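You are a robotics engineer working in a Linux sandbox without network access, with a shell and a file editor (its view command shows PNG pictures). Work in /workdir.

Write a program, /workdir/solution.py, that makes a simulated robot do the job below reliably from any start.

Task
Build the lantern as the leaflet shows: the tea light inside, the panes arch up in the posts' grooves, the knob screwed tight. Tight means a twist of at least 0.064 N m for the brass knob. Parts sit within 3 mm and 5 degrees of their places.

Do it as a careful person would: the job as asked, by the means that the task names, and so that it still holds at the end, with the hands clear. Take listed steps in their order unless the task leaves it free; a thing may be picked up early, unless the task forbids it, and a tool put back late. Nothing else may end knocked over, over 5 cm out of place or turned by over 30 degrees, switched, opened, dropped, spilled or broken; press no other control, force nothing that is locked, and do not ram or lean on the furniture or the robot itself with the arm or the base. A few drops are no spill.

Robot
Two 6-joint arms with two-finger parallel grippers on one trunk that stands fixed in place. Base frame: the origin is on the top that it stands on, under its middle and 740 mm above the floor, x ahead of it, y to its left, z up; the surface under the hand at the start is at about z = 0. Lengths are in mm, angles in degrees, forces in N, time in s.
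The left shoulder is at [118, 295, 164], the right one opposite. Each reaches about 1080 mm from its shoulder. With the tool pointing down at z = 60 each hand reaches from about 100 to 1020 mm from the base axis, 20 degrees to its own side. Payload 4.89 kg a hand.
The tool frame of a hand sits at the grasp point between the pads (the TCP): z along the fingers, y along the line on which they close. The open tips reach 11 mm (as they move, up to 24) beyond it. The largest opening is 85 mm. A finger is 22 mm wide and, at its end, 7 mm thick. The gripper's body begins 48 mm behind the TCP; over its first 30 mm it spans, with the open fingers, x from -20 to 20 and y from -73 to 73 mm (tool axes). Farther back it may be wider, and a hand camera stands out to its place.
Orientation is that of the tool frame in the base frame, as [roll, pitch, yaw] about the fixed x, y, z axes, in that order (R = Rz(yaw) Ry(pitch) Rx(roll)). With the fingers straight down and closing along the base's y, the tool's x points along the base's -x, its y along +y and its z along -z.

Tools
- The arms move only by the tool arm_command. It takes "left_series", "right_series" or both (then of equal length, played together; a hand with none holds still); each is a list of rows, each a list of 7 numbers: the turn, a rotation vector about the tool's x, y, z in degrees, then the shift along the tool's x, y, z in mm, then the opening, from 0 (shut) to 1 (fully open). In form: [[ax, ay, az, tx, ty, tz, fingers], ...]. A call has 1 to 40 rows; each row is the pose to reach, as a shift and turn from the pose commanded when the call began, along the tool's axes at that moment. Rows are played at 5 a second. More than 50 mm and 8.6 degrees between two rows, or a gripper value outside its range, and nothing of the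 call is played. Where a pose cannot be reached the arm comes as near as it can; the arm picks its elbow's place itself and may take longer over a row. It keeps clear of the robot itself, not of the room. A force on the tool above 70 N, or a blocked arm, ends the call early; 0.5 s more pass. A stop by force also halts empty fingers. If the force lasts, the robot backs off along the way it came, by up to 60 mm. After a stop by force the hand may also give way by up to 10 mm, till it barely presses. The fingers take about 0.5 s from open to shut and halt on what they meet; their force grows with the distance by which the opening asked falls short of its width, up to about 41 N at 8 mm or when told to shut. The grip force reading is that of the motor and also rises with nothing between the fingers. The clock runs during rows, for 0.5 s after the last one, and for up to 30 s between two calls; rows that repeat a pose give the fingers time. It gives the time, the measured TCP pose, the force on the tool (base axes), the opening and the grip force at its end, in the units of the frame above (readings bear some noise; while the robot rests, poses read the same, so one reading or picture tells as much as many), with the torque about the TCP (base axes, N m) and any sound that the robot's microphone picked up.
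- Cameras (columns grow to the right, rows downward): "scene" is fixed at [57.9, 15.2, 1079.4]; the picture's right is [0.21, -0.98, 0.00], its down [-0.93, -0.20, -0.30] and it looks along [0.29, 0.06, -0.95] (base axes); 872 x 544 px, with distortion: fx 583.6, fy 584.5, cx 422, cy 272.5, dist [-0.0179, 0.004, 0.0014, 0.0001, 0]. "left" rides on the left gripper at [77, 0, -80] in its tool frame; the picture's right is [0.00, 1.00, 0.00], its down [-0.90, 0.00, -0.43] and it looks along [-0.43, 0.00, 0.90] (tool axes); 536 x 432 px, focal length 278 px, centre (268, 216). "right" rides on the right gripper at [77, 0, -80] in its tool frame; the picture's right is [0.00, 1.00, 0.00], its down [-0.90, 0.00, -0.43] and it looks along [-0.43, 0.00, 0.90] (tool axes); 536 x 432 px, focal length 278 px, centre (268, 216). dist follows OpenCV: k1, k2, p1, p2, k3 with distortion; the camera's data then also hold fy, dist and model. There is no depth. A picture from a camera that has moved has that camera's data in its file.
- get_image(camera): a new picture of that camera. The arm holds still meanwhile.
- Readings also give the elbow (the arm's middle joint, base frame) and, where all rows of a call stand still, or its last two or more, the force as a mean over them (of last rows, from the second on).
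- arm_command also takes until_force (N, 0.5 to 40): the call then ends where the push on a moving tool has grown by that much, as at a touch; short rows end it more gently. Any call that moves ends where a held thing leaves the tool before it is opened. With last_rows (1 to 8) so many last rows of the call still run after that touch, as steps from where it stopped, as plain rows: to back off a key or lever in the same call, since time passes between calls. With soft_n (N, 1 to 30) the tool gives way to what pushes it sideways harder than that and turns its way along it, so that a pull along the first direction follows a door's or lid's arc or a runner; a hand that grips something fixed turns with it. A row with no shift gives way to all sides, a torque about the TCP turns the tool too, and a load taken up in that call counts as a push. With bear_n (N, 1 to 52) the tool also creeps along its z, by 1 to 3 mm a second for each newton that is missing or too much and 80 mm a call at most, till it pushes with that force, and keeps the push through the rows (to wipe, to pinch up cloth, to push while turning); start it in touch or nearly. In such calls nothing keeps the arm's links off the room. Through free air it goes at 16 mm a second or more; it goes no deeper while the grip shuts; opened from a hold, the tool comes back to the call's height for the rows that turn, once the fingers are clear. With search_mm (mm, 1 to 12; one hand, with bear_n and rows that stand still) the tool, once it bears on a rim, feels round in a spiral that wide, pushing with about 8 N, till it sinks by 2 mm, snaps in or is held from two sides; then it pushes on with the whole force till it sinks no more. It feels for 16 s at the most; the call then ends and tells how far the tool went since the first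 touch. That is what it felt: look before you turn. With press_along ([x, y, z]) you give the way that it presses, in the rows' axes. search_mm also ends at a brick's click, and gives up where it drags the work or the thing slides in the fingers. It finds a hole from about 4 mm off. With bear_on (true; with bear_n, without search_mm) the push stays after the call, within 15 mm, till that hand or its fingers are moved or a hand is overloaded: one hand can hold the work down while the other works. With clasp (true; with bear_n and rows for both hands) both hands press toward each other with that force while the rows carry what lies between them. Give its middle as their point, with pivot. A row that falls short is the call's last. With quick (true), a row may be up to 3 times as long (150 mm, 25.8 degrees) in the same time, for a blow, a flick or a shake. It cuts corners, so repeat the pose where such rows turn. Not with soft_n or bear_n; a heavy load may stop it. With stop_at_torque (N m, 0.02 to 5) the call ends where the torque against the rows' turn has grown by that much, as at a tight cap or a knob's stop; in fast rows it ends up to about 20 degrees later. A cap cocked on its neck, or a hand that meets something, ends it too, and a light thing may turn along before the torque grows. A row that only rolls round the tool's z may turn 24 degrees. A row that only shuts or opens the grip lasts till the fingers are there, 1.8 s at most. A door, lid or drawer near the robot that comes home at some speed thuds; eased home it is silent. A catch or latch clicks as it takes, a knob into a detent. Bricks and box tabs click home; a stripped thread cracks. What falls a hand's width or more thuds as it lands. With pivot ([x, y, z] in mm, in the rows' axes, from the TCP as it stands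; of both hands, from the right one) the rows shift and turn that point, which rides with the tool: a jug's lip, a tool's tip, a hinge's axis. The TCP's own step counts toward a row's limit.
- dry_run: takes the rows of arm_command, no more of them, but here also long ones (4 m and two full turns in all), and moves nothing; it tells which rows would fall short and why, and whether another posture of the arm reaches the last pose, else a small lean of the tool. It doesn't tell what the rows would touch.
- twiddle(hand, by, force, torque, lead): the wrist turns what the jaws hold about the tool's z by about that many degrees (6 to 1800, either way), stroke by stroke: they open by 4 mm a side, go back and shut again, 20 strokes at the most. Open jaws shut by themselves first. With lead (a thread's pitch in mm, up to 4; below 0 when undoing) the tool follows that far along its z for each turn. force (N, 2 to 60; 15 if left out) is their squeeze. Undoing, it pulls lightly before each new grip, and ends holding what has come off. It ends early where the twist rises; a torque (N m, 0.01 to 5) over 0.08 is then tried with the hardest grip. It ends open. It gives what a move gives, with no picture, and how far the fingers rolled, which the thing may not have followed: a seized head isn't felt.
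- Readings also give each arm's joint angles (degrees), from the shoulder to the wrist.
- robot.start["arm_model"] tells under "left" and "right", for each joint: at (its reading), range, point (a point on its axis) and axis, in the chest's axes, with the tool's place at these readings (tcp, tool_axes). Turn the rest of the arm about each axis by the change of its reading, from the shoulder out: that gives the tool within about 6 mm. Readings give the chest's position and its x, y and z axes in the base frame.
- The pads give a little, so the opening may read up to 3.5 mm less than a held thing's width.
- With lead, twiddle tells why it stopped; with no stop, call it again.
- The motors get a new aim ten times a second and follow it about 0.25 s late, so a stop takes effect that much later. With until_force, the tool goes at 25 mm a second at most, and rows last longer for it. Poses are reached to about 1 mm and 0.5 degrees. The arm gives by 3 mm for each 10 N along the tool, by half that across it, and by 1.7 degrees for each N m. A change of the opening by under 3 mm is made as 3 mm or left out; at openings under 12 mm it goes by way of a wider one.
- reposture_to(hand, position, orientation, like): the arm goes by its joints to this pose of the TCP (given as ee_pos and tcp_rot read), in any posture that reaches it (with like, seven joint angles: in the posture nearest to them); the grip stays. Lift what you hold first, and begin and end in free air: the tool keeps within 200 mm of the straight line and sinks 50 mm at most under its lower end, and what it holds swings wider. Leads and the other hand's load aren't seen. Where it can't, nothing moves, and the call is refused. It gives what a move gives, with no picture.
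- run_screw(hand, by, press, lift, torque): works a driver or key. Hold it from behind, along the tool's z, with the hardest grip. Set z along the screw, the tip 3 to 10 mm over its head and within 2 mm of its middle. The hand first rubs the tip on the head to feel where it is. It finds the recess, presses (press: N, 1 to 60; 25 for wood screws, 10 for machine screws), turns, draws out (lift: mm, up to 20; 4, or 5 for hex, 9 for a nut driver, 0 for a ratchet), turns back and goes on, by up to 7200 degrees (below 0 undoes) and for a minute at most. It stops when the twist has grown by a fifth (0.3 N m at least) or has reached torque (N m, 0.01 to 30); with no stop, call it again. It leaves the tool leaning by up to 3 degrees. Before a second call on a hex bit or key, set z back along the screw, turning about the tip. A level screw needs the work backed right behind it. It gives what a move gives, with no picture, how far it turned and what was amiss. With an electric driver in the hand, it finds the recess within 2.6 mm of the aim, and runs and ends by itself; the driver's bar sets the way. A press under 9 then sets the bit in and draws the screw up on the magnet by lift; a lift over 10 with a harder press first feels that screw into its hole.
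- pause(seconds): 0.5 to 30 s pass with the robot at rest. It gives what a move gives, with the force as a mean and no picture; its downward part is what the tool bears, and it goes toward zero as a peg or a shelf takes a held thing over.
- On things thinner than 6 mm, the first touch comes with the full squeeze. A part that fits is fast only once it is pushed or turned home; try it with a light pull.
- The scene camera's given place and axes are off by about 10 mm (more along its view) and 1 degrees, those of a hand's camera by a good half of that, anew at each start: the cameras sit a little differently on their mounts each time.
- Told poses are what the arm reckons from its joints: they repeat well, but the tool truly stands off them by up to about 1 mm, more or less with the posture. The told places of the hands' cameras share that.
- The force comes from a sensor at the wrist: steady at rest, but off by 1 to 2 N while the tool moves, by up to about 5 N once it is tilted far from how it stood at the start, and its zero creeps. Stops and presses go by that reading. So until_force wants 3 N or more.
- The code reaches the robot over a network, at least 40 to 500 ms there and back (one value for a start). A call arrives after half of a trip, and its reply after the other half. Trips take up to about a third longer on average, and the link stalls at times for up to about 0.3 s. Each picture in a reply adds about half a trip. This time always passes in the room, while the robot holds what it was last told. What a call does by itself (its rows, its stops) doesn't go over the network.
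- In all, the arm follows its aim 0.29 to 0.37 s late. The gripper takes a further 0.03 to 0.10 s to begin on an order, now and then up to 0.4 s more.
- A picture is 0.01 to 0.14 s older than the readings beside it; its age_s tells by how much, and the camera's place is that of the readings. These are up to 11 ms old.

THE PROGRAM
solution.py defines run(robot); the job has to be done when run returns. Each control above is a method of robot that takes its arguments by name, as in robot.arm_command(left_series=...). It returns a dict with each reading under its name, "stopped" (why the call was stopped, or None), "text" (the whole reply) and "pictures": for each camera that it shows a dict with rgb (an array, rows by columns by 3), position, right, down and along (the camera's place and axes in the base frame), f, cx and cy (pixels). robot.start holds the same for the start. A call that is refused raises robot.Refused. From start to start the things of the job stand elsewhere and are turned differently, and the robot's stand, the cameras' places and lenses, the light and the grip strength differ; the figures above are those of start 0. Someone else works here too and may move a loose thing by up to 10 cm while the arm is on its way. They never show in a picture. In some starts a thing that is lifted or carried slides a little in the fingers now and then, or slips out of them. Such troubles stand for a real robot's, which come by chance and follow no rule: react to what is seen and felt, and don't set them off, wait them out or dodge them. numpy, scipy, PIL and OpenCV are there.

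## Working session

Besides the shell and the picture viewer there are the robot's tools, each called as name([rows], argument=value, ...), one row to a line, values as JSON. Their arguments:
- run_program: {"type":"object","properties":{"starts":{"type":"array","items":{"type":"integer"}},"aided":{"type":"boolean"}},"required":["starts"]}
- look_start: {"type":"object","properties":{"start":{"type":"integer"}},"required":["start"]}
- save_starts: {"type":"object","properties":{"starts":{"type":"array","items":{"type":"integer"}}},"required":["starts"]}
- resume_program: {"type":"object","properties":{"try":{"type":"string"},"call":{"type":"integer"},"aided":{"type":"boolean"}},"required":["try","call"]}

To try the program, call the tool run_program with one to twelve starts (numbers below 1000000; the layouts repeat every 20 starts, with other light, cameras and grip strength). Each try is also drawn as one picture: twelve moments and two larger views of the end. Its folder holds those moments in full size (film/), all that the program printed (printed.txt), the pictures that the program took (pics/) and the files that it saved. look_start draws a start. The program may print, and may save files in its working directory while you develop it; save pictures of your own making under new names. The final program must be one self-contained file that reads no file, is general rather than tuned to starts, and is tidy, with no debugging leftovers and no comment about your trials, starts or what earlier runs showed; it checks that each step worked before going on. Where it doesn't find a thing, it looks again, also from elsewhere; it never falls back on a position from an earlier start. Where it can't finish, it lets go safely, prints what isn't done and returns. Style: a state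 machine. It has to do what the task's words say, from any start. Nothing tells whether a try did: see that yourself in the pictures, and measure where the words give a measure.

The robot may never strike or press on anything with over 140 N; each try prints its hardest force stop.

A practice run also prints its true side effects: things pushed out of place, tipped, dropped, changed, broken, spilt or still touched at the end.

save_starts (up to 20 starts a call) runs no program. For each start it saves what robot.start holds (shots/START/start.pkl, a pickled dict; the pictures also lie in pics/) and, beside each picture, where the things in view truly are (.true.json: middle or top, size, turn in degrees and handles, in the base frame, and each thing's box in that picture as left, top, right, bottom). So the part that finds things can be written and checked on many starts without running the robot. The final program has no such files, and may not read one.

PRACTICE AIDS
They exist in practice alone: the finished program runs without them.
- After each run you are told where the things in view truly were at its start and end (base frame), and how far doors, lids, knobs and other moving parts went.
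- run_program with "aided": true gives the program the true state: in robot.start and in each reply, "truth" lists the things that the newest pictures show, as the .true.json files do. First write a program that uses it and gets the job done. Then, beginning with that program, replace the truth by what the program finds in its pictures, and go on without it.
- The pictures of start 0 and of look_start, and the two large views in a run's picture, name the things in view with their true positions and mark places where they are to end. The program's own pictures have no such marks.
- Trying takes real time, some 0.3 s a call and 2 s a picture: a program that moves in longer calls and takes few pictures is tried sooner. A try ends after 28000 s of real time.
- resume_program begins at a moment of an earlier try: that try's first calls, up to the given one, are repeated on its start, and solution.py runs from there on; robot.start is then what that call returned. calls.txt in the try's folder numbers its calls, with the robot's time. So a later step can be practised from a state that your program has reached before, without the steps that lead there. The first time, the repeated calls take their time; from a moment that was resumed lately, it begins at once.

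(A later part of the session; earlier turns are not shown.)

View /workdir/v/a.png

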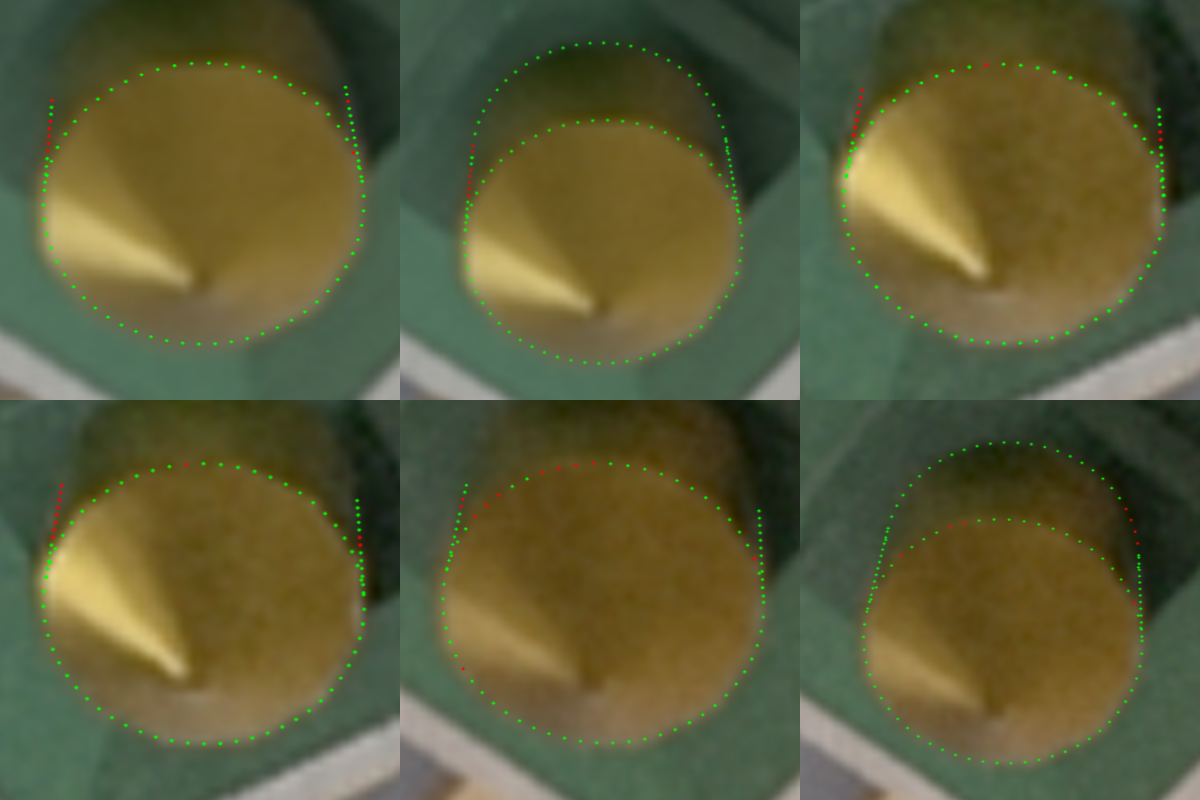

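```bash
cd /workdir && wc -l src/*.py && cat src/g_build.py
```

```text
   215 src/a_geom.py
   134 src/b_parts.py
   246 src/c_fit.py
   258 src/d_arm.py
   288 src/e_find.py
   174 src/f_world.py
   103 src/f_zgrip.py
   692 src/g_build.py
  2110 total

# ------------------------------------------------------------------ the job

SURE = 0.6
TWIST, PITCH = 0.12, 1.0
ATTEMPTS = 24
AWAY = shift(0, 0, -55)
REGIONS = [(-120, 230), (60, 230), (0, 0), (-160, 0), (-120, -230), (60, -230), (-40, 450), (-40, -450)]


class Builder:
    """The state machine: each state is a method that returns the next one."""

    def __init__(self, robot):
        self.rig = Rig(robot)
        self.mishaps = (Trouble, robot.Refused)
        self.steps = leaflet_steps()
        self.world = self.pilot = None
        self.step = self.thing = self.hand = self.grip = None
        self.taken = None                 # the held part's pose in the tool's frame, as taken or as it has slid
        self.hold = None                  # the same as last seen; None while no part is held
        self.watched = False              # whether the other hand's camera is set on the seat
        self.views = []                   # the pictures in which the part was found
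        self.missed = []                  # tool poses at which a grasp has failed
        self.dead_ends = []               # places at which a fallen part was looked for in vain
        self.attempts = 0                 # at this step
        self.refusals = 0                 # how often the part, held as it is, has not gone in

    def run(self):
        state = self.survey
        while state:
            try:
                state = state()
            except self.mishaps as trouble:
                print("trouble:", trouble)
                state = self.recover
            self.attempts += state in (self.find, self.examine, self.hand_over, self.recover)
            if self.attempts > ATTEMPTS and state not in (self.finish, None):
                state = self.give_up

    # ---- getting to know the place

    def survey(self):
        for hand in self.rig.hands:
            hand.move(raised(hand.aim, max(0, 380 - hand.aim[2, 3])), hand.home)
        views = [hand.look() for hand in self.rig.hands] + [self.rig.scene()]
        foot, match = find_foot(views)
        if match < 0.45:
            raise Trouble("the lantern's foot is not in sight")
        self.world = World(foot, find_leaflet(views[:2], foot))
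        self.pilot = Pilot(self.world)
        for hand in self.rig.hands:
            self.take_over(hand)
            self.calibrate(hand)
        for hand, view in zip(self.rig.hands, views):
            view.camera = hand.bias @ view.tool @ hand.mount
        for thing in self.world.things:
            if thing.pose is None:
                thing.pose = self.spot(thing, views[:2])
        return self.choose

    def take_over(self, hand, busy=0.0):
        """Make a hand the working one, about at this y, and take the other out of its way."""
        self.hand, self.watched = hand, False
        self.pilot.park(self.rig.other(hand), busy)

    def calibrate(self, hand):
        """Find how the hand's camera sits, from pictures of the foot, and the foot with it."""
        world = self.world
        top = world.foot[:3, 3]
        poses = [pose(top + place, turn(Z, yaw) @ DOWN) for place, yaw in
                 (((-20, 0, 270), 0), ((0, 0, 130), -100), ((0, 70, 170), 0), ((0, -70, 170), 0), ((0, 0, 130), 100))]
        for axes, distance in ((turn(Y, 25) @ DOWN, 250), (turn(X, -25 * hand.outward) @ DOWN, 270)):
            poses.append(pose(top - axes @ apply(hand.mount, distance * Z), axes))
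        views, wobbles = [], []
        for T in poses:
            if self.pilot.go(hand, T):
                view = hand.look()
                seen = Loose(world.foot, (4, 4, 4, 0.5, 0.5, 1), shape=FOOT)
                scan([view], seen, grid((26, 2), (26, 2), (20, 4), (0, 0), (0, 0), (2, 2)))
                wobbles.append(Loose(np.eye(4), (0.3, 0.3, 0.3, 0.05, 0.05, 0.05)))
                wobbles[-1].x = untwist(inv(view.camera) @ world.foot @ inv(seen.pose) @ view.camera)
                views.append(view)
        foot = Loose(world.foot, (8, 8, 1, 0, 0, 2), shape=FOOT)
        mount = Loose(np.eye(4), (6, 6, 9, 0.6, 0.6, 0.5))
        fit(views, [foot], reaches=(5, 8, 5, 3, 2, 2), cameras=[[mount, wobble] for wobble in wobbles])
        if len(views) < 4 or foot.support < 0.5:
            raise Trouble(f"the {hand.side} camera does not show the foot well")
        hand.mount = hand.mount @ mount.pose
        if hand is self.rig.hands[0]:
            world.move_foot(upright((*foot.pose[:2, 3], FOOT_TOP), heading(foot.pose)))
        correction = world.foot @ inv(foot.pose)
        hand.bias, hand.aim = correction @ hand.bias, correction @ hand.aim

    # ---- finding the next part

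    def choose(self):
        self.attempts, self.missed, self.dead_ends = 0, [], []
        self.step = next((step for step in self.steps if step.thing is None), None)
        if self.step is None:
            return self.finish
        built = [step.thing for step in self.steps]
        self.thing = next(t for t in self.world.things if t.part is self.step.part and t not in built)
        return self.find

    def spot(self, thing, views):
        """The likeliest pose of a loose thing in any of the views, or None."""
        known, foot, part = self.world.known(thing), self.world.foot, thing.part
        last = [] if thing.pose is None else [apply(thing.pose, part.middle)]
        found = [recognise([view], part, place, known, foot)
                 for view in views for place in sightings(view, part, known, known, foot)[:3] + last]
        T, sure = max(found, key=lambda f: f[1], default=(None, 0.0))
        return T if sure > SURE else None

    def look_near(self, points, without, **options):
        """A picture of points by the nearer hand, or else by the other."""
        y = points[:, 1].mean()
        for hand in sorted(self.rig.hands, key=lambda hand: -hand.outward * y):
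            self.take_over(hand, y)
            hand.opening = OPEN
            if self.pilot.face(hand, points, without, **options):
                return hand.look()
        raise Trouble(f"no hand can look for the {self.thing.part.name}")

    def find(self):
        thing, part = self.thing, self.thing.part
        if thing.stand is not None:
            return self.find_in_rack
        if thing.pose is None or thing.fallen:
            return self.search
        first = self.look_near(apply(thing.pose, part.points[::12]), [thing])
        self.views = [first]
        thing.pose = self.spot(thing, self.views)
        if thing.pose is None:
            return self.search
        if self.pilot.face(self.hand, apply(thing.pose, part.points[::12]), [thing],
                           not_along(thing.pose[:3, 3] - first.camera[:3, 3])):
            self.views.append(self.hand.look())
            T, sure = recognise(self.views, part, apply(thing.pose, part.middle), self.world.known(thing), self.world.foot, 6)
            if sure < SURE:
                raise Trouble(f"the {part.name} is not where it was")
            thing.pose = T
        return self.approach

    def find_in_rack(self):
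        thing, part = self.thing, self.thing.part
        points = apply(thing.stand, part.points[::12])
        options = {"dislike": not_along(thing.stand[:3, 0])} if part is PANE else {}
        self.views = [self.look_near(points[points[:, 2] > 40], [thing], **options)]
        body = in_rack(self.views, part, thing.stand, self.world.known(thing))
        if body.support < 0.55:
            thing.stand, thing.fallen = None, True
            return self.search
        T = grooves_forward(self.views, body.pose) if part is POST else body.pose
        thing.pose, thing.fallen = upright(T[:3, 3], heading(T)), False
        return self.approach

    def wide_views(self):
        """Pictures of where the part was last, of the whole work top, and of each region of it."""
        world, thing = self.world, self.thing
        if thing.pose is not None:
            with contextlib.suppress(Trouble):
                yield self.look_near(apply(thing.pose, thing.part.middle) + square(80, 25), [thing], distance=280)
        for hand in self.rig.hands:
            hand.opening = OPEN
            self.take_over(hand)
            if self.pilot.go(hand, hand.home):
                yield hand.look()
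        for place in REGIONS:
            with contextlib.suppress(Trouble):
                yield self.look_near(apply(world.foot, square(120, 0, place)), world.things, distance=280)

    def search(self):
        world, thing = self.world, self.thing
        thing.fallen |= self.attempts > 3
        for view in self.wide_views():
            if not thing.fallen:
                T = self.spot(thing, [view])
                if T is not None:
                    thing.pose = T
                    return self.find
                continue
            for place in sightings(view, thing.part, world.known(thing), world.alike(thing), world.foot):
                if all(np.linalg.norm(place - other) > 25 for other in self.dead_ends):
                    self.views, self.dead_ends = [view], self.dead_ends + [place]
                    thing.pose = pose(place - thing.part.middle)
                    return self.examine
        thing.fallen, self.dead_ends = True, []
        raise Trouble(f"the {thing.part.name} is not in sight")

    def examine(self):
        """Make out how a fallen part lies, from several sides."""
        world, thing, part = self.world, self.thing, self.thing.part
        known, masks, seat = world.known(thing), world.alike(thing), world.foot @ self.step.seat
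        points, guesses = apply(thing.pose, part.middle) + square(30, 10), [seat]
        for distance in (250, 210, 190):
            sights = [points.mean(0) - view.camera[:3, 3] for view in self.views]
            self.views.append(self.look_near(points, [thing], dislike=unlike(sights), distance=distance))
            thing.pose, sure = unravel(self.views, part, points.mean(0), known, masks, world.foot, guesses)
            points, guesses = apply(thing.pose, part.points[::12]), [thing.pose]
            if sure < SURE - 0.15:
                break
        if sure < SURE:
            return self.search
        self.dead_ends = []
        if part is POST:
            thing.pose = grooves_forward(self.views, thing.pose if lean(thing.pose) < 90 else thing.pose @ part.flip)
        distance, angle = misfit(part, seat, thing.pose)
        if part is KNOB and angle < 8 and distance < 8.5:
            return self.resume_screwing
        if part is not KNOB and angle < 3 and distance < 2.5 and (part is not POST or gap(seat, thing.pose)[1] < 45):
            return self.accept
        return self.approach

    # ---- taking hold

    def seats(self, hand, hold):
        """Turns about its seat with which the part, held so, can be seated, the best first."""
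        part, options = self.step.part, []
        if 180 - lean(hold) > (3 if part is KNOB else 35):
            return []
        for yaw in [0] if part is POST else np.arange(0, 360, 360 / part.turns if part.turns else 30):
            T = self.world.foot @ self.step.seat @ spin(Z, yaw) @ inv(hold)
            room = self.pilot.room_at(hand, T, part.pinches[0].width + 12, self.thing)
            if room > 1.5:
                options.append((abs(hand.posture(T)[-1]) / 10 - min(room, 10), yaw))
        return [yaw for _, yaw in sorted(options)]

    def rests(self, hand, hold, pinch, manner):
        """Poses in which the part, held so, can be put down in that manner, with room to take it from straight above."""
        part, foot = self.thing.part, self.world.foot
        handy = apply(foot, (-90, 130 * hand.outward, 0))
        spots = sorted(self.world.free_spots(self.thing, (part.radius if manner == "standing" else part.size / 2) + 26),
                       key=lambda place: np.linalg.norm(place - handy))

        def can_take(T):
            plumb = [grip for grip in from_above(part, T) if lean(T @ grip.pose) > 178]
            return any(self.room_for(hand, T, grip) for grip in plumb[::len(plumb) // 12 + 1])

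        for axes in attitudes_to_rest(part, hold, manner):
            hand_low = apply(pose(axes=axes) @ inv(hold), hand_points(round(pinch.width)))[:, 2].min()
            if hand_low < (part.points @ axes[2]).min() + 1.5:
                continue
            for place, yaw in itertools.product(spots[:24:3], range(0, 360, 45)):
                T = resting(part, (turn(Z, yaw) @ axes)[None], place, foot)
                tool = T @ inv(hold)
                if (self.pilot.room_at(hand, tool, pinch.opening, self.thing) > 1.5
                        and all(self.pilot.room_at(hand, raised(tool @ AWAY, z), OPEN, self.thing) > 10 for z in (10, 50, 90))
                        and (manner == "as held" or can_take(settled(part, T, foot)))):
                    yield T

    def room_for(self, hand, T, grip):
        """The room that a hand has for a grip on the part at T; 0 if it is too little."""
        pinch = grip.pinch
        tool = T @ grip.pose @ shift(0, 0, -5 * pinch.flush)
        room = self.pilot.room_at(hand, tool, pinch.opening, self.thing)
        if room < 2 or self.world.room(apply(tool, hand_points(round(pinch.width))), self.thing) < 0.8:
            return 0.0
        return room if self.pilot.room_at(hand, tool @ shift(0, 0, -25), pinch.opening, self.thing) > 2 else 0.0

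    def detour(self, hand, grip):
        """What it costs to get the part, held so, into a grip for seating; None where there is no way."""
        part, hold = self.thing.part, inv(grip.pose)

        def can_rest(manner):
            return next(self.rests(hand, hold, grip.pinch, manner), None) is not None

        if part is not POST and grip.slant < 60 and can_rest("standing"):
            return 30 + grip.slant / 2
        if any(any(partners(part, hold @ end, grip.pinch)) for end in self.ends()):
            return 90 + 60 * grip.pinch.flush
        if part.rolls and can_rest("standing"):
            return 100
        return 250 if can_rest("lying") else None

    def ends(self):
        """A post may go in either end up."""
        return [np.eye(4)] + [POST.flip] * (self.thing.part is POST)

    def usable_grips(self, hand):
        """The best few (cost, hand, grip) with which a hand can take the part and get on with it."""
        thing, options = self.thing, []
        for grip in from_above(thing.part, thing.pose):
            T = thing.pose @ grip.pose
            failures = sum(gap(T, other)[0] < 12 and gap(T, other)[1] < 20 for other in self.missed)
            options.append((180 - lean(T) + 0.03 * gap(T, hand.aim)[1] + 40 * failures + 15 * (hand is not self.hand), grip))
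        usable, detours = [], {}
        for cost, grip in sorted(options, key=lambda option: option[0]):
            if len(usable) > 5 and cost > min(c for c, _, _ in usable):
< truncated lines 300-403 >
...self.close_on(hand, T, self.grip.pinch)
        self.missed.pop()
        self.hold = self.taken = inv(self.grip.pose)
        thing.pose, self.refusals = None, 0
        hand.move(raised(hand.aim, 25), step=5)
        return self.carry

    def is_holding(self):
        return self.hold is not None and self.hand.holds(self.grip.pinch.width)

    def check_hold(self, views):
        """See how the part sits in the fingers; it may have slid and turned between the pads."""
        part, tool, known = self.thing.part, views[0].tool, self.world.known()
        if not self.is_holding():
            raise Trouble(f"the {part.name} has left the fingers")
        depth, gain = (1.0, 0.08) if len(views) > 1 else (0.25, 0.15)
        turning = 0 if part is KNOB else 12
        bodies = [Loose(tool @ self.taken, sigma, tool @ shift(0, 0, 12), part.shape)
                  for sigma in ((1, 0.3, depth, 0.1, 0.7, 0.1), (8, 0.3, 8, 0.1, 0.7 + 0.6 * turning, 0.1))]
        scan(views, bodies[1], grid((8, 1), (0, 0), (12, 1), (0, 0), (turning, 1), (0, 0)), known)
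        for body in bodies:
            fit(views, [body], known, reaches=(3, 2, 2))
        still, slid = bodies
        self.hold = inv(tool) @ still.pose
        if slid.support > max(still.support + gain, 0.65):
            self.hold = self.taken = inv(tool) @ slid.pose

    def relabel(self, S):
        """Count the held part as turned by S, in which it is alike."""
        self.hold, self.taken = self.hold @ S, self.taken @ S

    # ---- carrying

    def carry(self):
        hand, part = self.hand, self.thing.part
        for yaw in self.seats(hand, self.hold):
            seat = self.world.foot @ self.step.seat @ spin(Z, yaw)
            over = raised(seat, part.entry + 25) @ inv(self.hold)
            if self.pilot.go(hand, over, [seat @ inv(self.hold)], apply(self.hold, part.points)):
                self.relabel(spin(Z, -yaw))
                return self.insert
        if self.grip.slant > 60 or part in (POST, PANE):
            for end in self.ends():
                if any(partners(part, self.hold @ end, self.grip.pinch)):
                    self.relabel(end)
                    return self.hand_over
        return self.put_down

    def put_down(self):
        hand, thing, part, pinch = self.hand, self.thing, self.thing.part, self.grip.pinch
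        for T in (T for manner in ("standing", "lying", "as held")
                  for T in itertools.islice(self.rests(hand, self.hold, pinch, manner), 16)):
            tool = T @ inv(self.hold)
            if self.pilot.go(hand, raised(tool, 25), [tool, tool @ AWAY], apply(self.hold, part.points)):
                break
        else:
            raise Trouble(f"no place to put the {part.name} down")
        self.check_hold([hand.look()])
        if not hand.move(raised(T, 6) @ inv(self.hold), step=3, until_force=4):
            hand.move(raised(T, -8) @ inv(self.hold), step=1, until_force=3)
        thing.stand, thing.fallen = None, part is POST or lean(T) > 10
        self.let_go(pinch.opening)
        return self.find

    def let_go(self, opening):
        hand = self.hand
        self.thing.pose, self.hold = hand.tool @ self.hold, None
        hand.set_fingers(opening)
        hand.move(hand.aim @ AWAY, step=10)

    def meetings(self):
        """Poses of the held part in free air in which the other hand can take it by any of several grips, the best first."""
        giver, taker, part = self.hand, self.rig.other(self.hand), self.thing.part
        takes, options = list(itertools.islice(partners(part, self.hold, self.grip.pinch), 0, None, 1 if part.turns else 3)), []
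        for x, tilt, yaw, roll in itertools.product((380, 320), (45, 65, 90), (0, 30, -30), range(0, 360, 30)):
            axes = turn(Z, yaw) @ turn(X, -giver.outward * tilt) @ DOWN @ turn(Z, roll)
            T = pose((x, 0, 310) - axes @ apply(self.hold, part.middle), axes)
            reach = (T @ self.hold @ takes[0].pose)[:3, 2]
            if reach[1] * giver.outward > 0.3 and reach[2] < 0.5:
                options.append((max(tilt, np.degrees(np.arccos(-reach[2]))) + 0.3 * abs(yaw) + 0.02 * gap(T, giver.aim)[1], T))
        for _, T in sorted(options, key=lambda option: option[0]):
            if self.pilot.room_at(giver, T, self.grip.pinch.opening) > 20:
                possible = [grip for grip in takes if self.pilot.room_at(taker, T @ self.hold @ grip.pose, OPEN) > 20]
                if possible:
                    yield T @ self.hold, possible

    def hand_over(self):
        """Pass the part to the other hand, which takes it the right way for seating."""
        giver, taker, thing, part = self.hand, self.rig.other(self.hand), self.thing, self.thing.part
        for T, takes in itertools.islice(self.meetings(), 0, 12, 2):
            thing.pose = None
            self.take_over(giver)
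            if not self.pilot.go(giver, T @ inv(self.hold), [T @ inv(self.hold) @ AWAY], apply(self.hold, part.points)):
                continue
            thing.pose, taker.opening = T, takes[0].pinch.opening
            grip = next((g for g in takes if self.pilot.go(taker, T @ g.pose @ self.stand_off(g), [T @ g.pose])), None)
            thing.pose = None
            if grip:
                break
        else:
            return self.put_down
        views = [giver.look(), taker.look()]
        self.check_hold(views)
        T = giver.tool @ self.hold
        self.close_on(taker, T @ grip.pose, grip.pinch)
        spare, self.hand, self.grip = self.grip.pinch.opening, taker, grip
        self.hold = self.taken = inv(grip.pose)
        if part is POST:
            self.relabel(inv(T) @ grooves_forward(views[1:], T))
        giver.set_fingers(spare)
        giver.move(giver.aim @ AWAY, step=10)
        thing.pose = T
        self.take_over(taker)
        thing.pose = None
        return self.carry

    # ---- seating

    def watch(self):
        """Set the other hand's camera on the held part and its seat, from the side."""
        hand, other, part = self.hand, self.rig.other(self.hand), self.thing.part
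        tool, foot = hand.tool, self.world.foot
        points = apply(tool @ self.hold, part.points[::12])
        own_sight = unit(points.mean(0) - apply(tool, hand.mount[:3, 3]))
        gripper = [(finger_solids(hand.width) + HAND_SOLIDS, tool)]

        def dislike(sight, T):
            slant = 200 * (1 - abs(sight @ tool[:3, 1])) if part is PANE else 120 * (sight @ own_sight) ** 2
            return (slant + 100 * hidden(gripper, apply(T, other.mount[:3, 3]), points, 0).mean()
                    + 200 * max(0, sight[1] * other.outward + 0.3) + 5 * max(0, 190 - np.linalg.norm((T - foot)[:2, 3])))

        other.opening = OPEN
        self.watched = self.pilot.face(other, points - 15 * Z, self.world.things, dislike, distance=300)

    def look_at_seat(self):
        return [self.hand.look()] + ([self.rig.other(self.hand).look()] if self.watched else [])

    def seat_in(self, views):
        """Where the step's seat is, by pictures of the foot and of the parts that carry it; later views are trued to the first."""
        world, step = self.world, self.step
        load = [] if self.hold is None else [(self.thing.part.shape.solids, views[0].tool @ self.hold)]
        things = [carrier.thing for carrier in step.carriers]
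        covered = step.part in (ROOF, KNOB)
        if covered:
            base = Loose(things[0].pose, (1, 1, 0.7, 0.2, 0.2, 1), shape=things[0].part.shape)
        else:
            base = Loose(world.foot, (1, 1, 0.7, 0.1, 0.1, 0.2), shape=FOOT)
        wobbles = [Loose(np.eye(4), (1, 1, 1, 0.15, 0.15, 0.15)) for _ in views[1:]]
        fit(views, [base], (world.known(*things) if covered else world.known()[1:]) + load,
            (3, 2, 2) if things else (4, 3, 2, 2), [[]] + [[wobble] for wobble in wobbles])
        for view, wobble in zip(views[1:], wobbles):
            view.camera = view.camera @ wobble.pose
        foot = base.pose @ inv(base.guess) @ world.foot
        if covered or not things:
            return foot @ step.seat
        bodies = [Loose(foot @ carrier.seat, (0.7, 0.7, 0.4, 0.4, 0.4, 0.8), shape=carrier.part.shape)
                  for carrier in step.carriers]
        fit(views, bodies, world.known(*things) + load, reaches=(4, 3, 2, 2))
        top = square(16, things[0].part.hull[0].high[2])
        planned, seen = (np.vstack([apply(T, top) for T in poses])
                         for poses in zip(*[(body.guess, body.pose) for body in bodies]))
        return level_match(planned, seen) @ foot @ step.seat

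    def align(self):
        """Look at the held part and at its seat, which is returned."""
        views = self.look_at_seat()
        seat = self.seat_in(views)
        self.check_hold(views)
        return seat

    def insert(self):
        hand, part = self.hand, self.thing.part
        self.watch()
        hand.move(raised(self.align(), part.entry + 7) @ inv(self.hold), step=8)
        for k, offsets in enumerate(probe_offsets(part)):
            seat = self.align()
            for offset in offsets:
                aim = pose((seat @ inv(self.hold))[:3, :3] @ (*offset, 0)) @ seat
                way = corner_first_way(aim, part.entry, (-1) ** k) if part is PANE else straight_way(aim, part.entry)
                hand.move(raised(way[0], 2) @ inv(self.hold), step=4)
                hand.play([T @ inv(self.hold) for T in way], until_force=4)
                above = (hand.tool @ self.hold - seat)[2, 3]
                print("insert", part.name, np.array(offset), "above", round(above, 2), hand.force)
                if above < (8 if part is KNOB else min(4.5, part.entry - 3.5)):
                    return self.screw if part is KNOB else self.release
                hand.move(raised(hand.aim, part.entry + 7 - above), step=5)
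        self.refusals += 1
        raise Trouble(f"the {part.name} does not go in")

    def release(self):
        self.let_go(self.grip.pinch.width + 12)
        return self.verify

    def over_knob(self, place, yaw):
        """The tool's pose for turning the knob, with the tips just above the roof."""
        height = (self.world.foot @ self.step.seat)[2, 3] + 3.7 + tip_reach(KNOB.pinches[0].width)
        return pose((*place[:2], height), turn(Z, yaw) @ DOWN)

    def resume_screwing(self):
        """Set the fingers round a knob that is on its thread already."""
        hand, pinch = self.hand, KNOB.pinches[0]
        hand.opening = pinch.opening
        for yaw in (0, 90, -90):
            T = self.over_knob(self.thing.pose[:3, 3], yaw)
            if self.pilot.go(hand, raised(T, 45), [T]):
                self.close_on(hand, T, pinch)
                self.hold = inv(T) @ self.thing.pose
                return self.screw
        raise Trouble("no way to take hold of the knob")

    def screw(self):
        """Run the knob down in short spells, each from a fresh grip, till it holds the twist."""
        hand, thing = self.hand, self.thing
        thing.pose, thing.fallen, self.hold = hand.tool @ self.hold, True, None
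        spot = self.over_knob(thing.pose[:3, 3], heading(hand.tool @ pose(axes=DOWN)))
        self.take_over(hand)
        for _ in range(10):
            stopped = self.rig.call("twiddle", hand=hand.side, by=450, torque=TWIST / 2, lead=PITCH)["stopped"] or ""
            if "shut on nothing" in stopped:
                break
            hand.aim = hand.tool
            hand.set_fingers(KNOB.pinches[0].width + 10, rows=2)
            hand.move(spot, step=5)
            if stopped and self.tighten():
                hand.move(hand.aim @ AWAY, step=10)
                return self.verify
        raise Trouble("the knob does not get tight")

    def tighten(self):
        """Give the knob a slow last turn, and tell whether the twist has risen to what is asked."""
        hand, pinch = self.hand, KNOB.pinches[0]
        hand.set_fingers(0)
        rows = hand.rows([hand.aim @ spin(Z, a) for a in range(1, 41)])
        stopped = self.rig.call("arm_command", **rows, stop_at_torque=TWIST)["stopped"] or ""
        tight = "torque grew" in stopped and hand.holds(pinch.width)
        hand.aim = hand.tool
        hand.set_fingers(pinch.width + 10)
        return tight

    def verify(self):
        thing, part = self.thing, self.thing.part
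        thing.pose, thing.stand, thing.fallen = None, None, True
        views = self.look_at_seat()
        seat = self.seat_in(views)
        body = Loose(seat, (1.5, 1.5, 2, 1, 1, 1.5), shape=part.shape)
        fit(views, [body], self.world.known(), reaches=(4, 3, 2, 2))
        thing.pose = grooves_forward(views[:1], body.pose) if part is POST else body.pose
        distance, angle = misfit(part, seat, body.pose)
        print("seated", part.name, body.x, round(body.support, 2), body.seen, round(distance, 1), round(angle, 1))
        if body.support < 0.6 or distance > 3 or angle > 4 or gap(seat, thing.pose)[1] > 45:
            raise Trouble(f"the {part.name} is not seen in its place")
        return self.accept

    def accept(self):
        self.thing.pose, self.step.thing = self.world.foot @ self.step.seat, self.thing
        return self.choose

    # ---- trouble, and the end

    def recover(self):
        hand, thing = self.hand, self.thing
        if thing is None:
            return self.survey
        hand.aim = hand.tool
        if self.is_holding():
            other = self.rig.other(hand)
            other.aim = other.tool
            if gap(other.tool, hand.tool)[0] < 150:
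                other.set_fingers(OPEN)
                other.move(other.aim @ AWAY, step=10)
            thing.pose = None
            hand.move(raised(hand.aim, np.clip(300 - hand.aim[2, 3], 0, 25)), step=5)
            self.take_over(hand)
            return self.carry if self.refusals < 3 else self.put_down
        if self.hold is not None:
            middle = apply(hand.tool @ self.hold, thing.part.middle)
            thing.pose, thing.fallen, self.hold = pose((*middle[:2], BOARD_TOP)), True, None
        for hand in self.rig.hands:
            hand.aim = hand.tool
            hand.set_fingers(max(hand.width, 20 if self.grip is None else self.grip.pinch.opening))
            if self.world.room(apply(hand.tool, hand_points(round(hand.opening)))) < 20:
                hand.move(hand.aim @ shift(0, 0, -40), step=10)
        return self.find

    def give_up(self):
        with contextlib.suppress(*self.mishaps):
            if self.is_holding():
                self.put_down()
        return self.finish

    def finish(self):
        for hand in self.rig.hands if self.pilot else ():
            with contextlib.suppress(*self.mishaps):
                self.pilot.park(hand)
        left = [step.part.name for step in self.steps if step.thing is None]
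        print("not done: " + ", ".join(left) if left else "the lantern is built")


def run(robot):
    Builder(robot).run()
```

```bash
cd /workdir && sed -n 292,410p src/g_build.py
```

```text
            room, backs, grip = next((found for found in rooms if found[0]), (0, 0, None))
            if not room:
                continue
            cost += 3 * max(0, 8 - room) + 5 * backs
            if self.seats(hand, inv(grip.pose)):
                usable.append((cost + grip.slant / 2, hand, grip))
                continue
            if (grip.kind, backs) not in detours:
                detours[grip.kind, backs] = self.detour(hand, grip)
            if detours[grip.kind, backs]:
                usable.append((cost + detours[grip.kind, backs], hand, grip))
        return sorted(usable, key=lambda option: option[0])[:8]

    def stand_off(self, grip):
        """How far back along its axis a hand waits before it takes a grip."""
        behind = apply(inv(grip.pose), self.thing.part.shape.corners)[:, 2].min()
        return shift(0, 0, -np.clip(tip_reach(grip.pinch.opening) + 18 - behind, 30, 70))

    def approach(self):
        thing = self.thing
        options = self.usable_grips(self.hand)
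        if not options or options[0][0] > 15:
            options += self.usable_grips(self.rig.other(self.hand))
        for _, hand, grip in sorted(options, key=lambda option: option[0]):
            T = thing.pose @ grip.pose
            self.take_over(hand, T[1, 3])
            hand.opening = grip.pinch.opening
            if self.pilot.go(hand, T @ self.stand_off(grip), [T]):
                self.grip = grip
                return self.grasp
            self.missed.append(T)
        if thing.stand is None:
            return self.drag
        raise Trouble(f"no way to take hold of the {thing.part.name}")

    def drags(self):
        """Ways (hand, tool pose, shift) to set the shut fingers on the part and draw it into the open, the best first."""
        thing, pilot = self.thing, self.pilot
        points, middle = apply(thing.pose, thing.part.points), apply(thing.pose, thing.part.middle)
        touches = points[np.argsort(0.3 * np.hypot(*(points - middle)[:, :2].T) - points[:, 2])][:100:20]
        hands = sorted(self.rig.hands, key=lambda hand: -hand.outward * middle[1])
        leans = [(0, X)] + [(tilt, axis) for tilt in (20, 35) for axis in circle(1, 0, 8)]
        for move, touch, (tilt, axis), yaw, hand in itertools.product(
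                self.world.ways_out(thing)[:3], touches, leans, range(0, 360, 45), hands):
            T = pose(touch, turn(axis, tilt) @ turn(Z, yaw) @ DOWN) @ shift(0, 0, -tip_reach(0))
            if pilot.room_at(hand, raised(T, 25), 0) > 4 and all(
                    pilot.room_at(hand, pose(t * move) @ raised(T, tilt / 5 + 2), 0, thing) > 2 for t in (0, 0.5, 1)):
                yield hand, T, pose(move)

    def drag(self):
        """Move a part that offers no grip where it lies."""
        thing = self.thing
        for hand, T, move in itertools.islice(self.drags(), 0, 24, 3):
            self.take_over(hand, T[1, 3])
            hand.set_fingers(0)
            if self.pilot.go(hand, raised(T, 25), [T, move @ T]):
                thing.fallen = True
                if hand.move(raised(T, -5), step=2, until_force=4):
                    hand.move(raised(hand.aim, -1), move @ raised(hand.aim, -1), step=5)
                    thing.pose = move @ thing.pose
                hand.move(raised(hand.aim, 25), step=5)
                return self.find
        raise Trouble(f"no way to take hold of the {thing.part.name} or to move it")

    def look_again(self):
        """Make sure from close by that the part is still there, and find it more exactly."""
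        world, thing, part = self.world, self.thing, self.thing.part
        known = world.known(thing)
        self.views.append(self.hand.look())
        if thing.stand is not None:
            body = in_rack(self.views, part, thing.pose, known)
            T, sure = upright(body.pose[:3, 3], heading(body.pose)), body.support + 0.1
        elif thing.fallen:
            T = refit(self.views, part, thing.pose, known, (2, 2, 2, 2, 2, 2), (3, 2)).pose
            body = refit(self.views[-1:], part, T, known, (0.4, 0.4, 0.4, 0.2, 0.2, 0.2), (3, 2))
            T, sure = body.pose, judge(self.views[-1:], part, body, known, world.alike(thing)) + 0.1
        else:
            T, sure = refine(self.views, part, thing.pose, known, world.foot)
        if sure < SURE:
            raise Trouble(f"the {part.name} is not where it was")
        thing.pose = T if part.turns else pose(T[:3, 3], swing(thing.pose[:3, 2], T[:3, 2]) @ thing.pose[:3, :3])

    def close_on(self, hand, T, pinch):
        """Go in to the tool pose T and shut the fingers on the part."""
        name = self.thing.part.name
        goal = T @ shift(0, 0, -4 * pinch.flush)
        if hand.move(goal @ shift(0, 0, 5 - gap(hand.aim, goal)[0]), goal, step=4, until_force=6):
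            raise Trouble(f"the fingers met something on the way to the {name}")
        if pinch.flush:
            hand.move(T @ shift(0, 0, 6), step=0.6, until_force=3)
            hand.move(hand.aim @ shift(0, 0, tip_reach(pinch.opening) - tip_reach(pinch.width) + 0.5))
        for opening in (pinch.width - 10, 0)[not pinch.flush:]:
            hand.set_fingers(opening)
            if not hand.holds(pinch.width):
                raise Trouble(f"the fingers missed the {name}")

    def grasp(self):
        thing, hand = self.thing, self.hand
        self.look_again()
        T = thing.pose @ self.grip.pose
        self.missed.append(T)
        self.close_on(hand, T, self.grip.pinch)
        self.missed.pop()
        self.hold = self.taken = inv(self.grip.pose)
        thing.pose, self.refusals = None, 0
        hand.move(raised(hand.aim, 25), step=5)
        return self.carry

    def is_holding(self):
        return self.hold is not None and self.hand.holds(self.grip.pinch.width)

    def check_hold(self, views):
        """See how the part sits in the fingers; it may have slid and turned between the pads."""
        part, tool, known = self.thing.part, views[0].tool, self.world.known()
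        if not self.is_holding():
            raise Trouble(f"the {part.name} has left the fingers")
        depth, gain = (1.0, 0.08) if len(views) > 1 else (0.25, 0.15)
        turning = 0 if part is KNOB else 12
        bodies = [Loose(tool @ self.taken, sigma, tool @ shift(0, 0, 12), part.shape)
```

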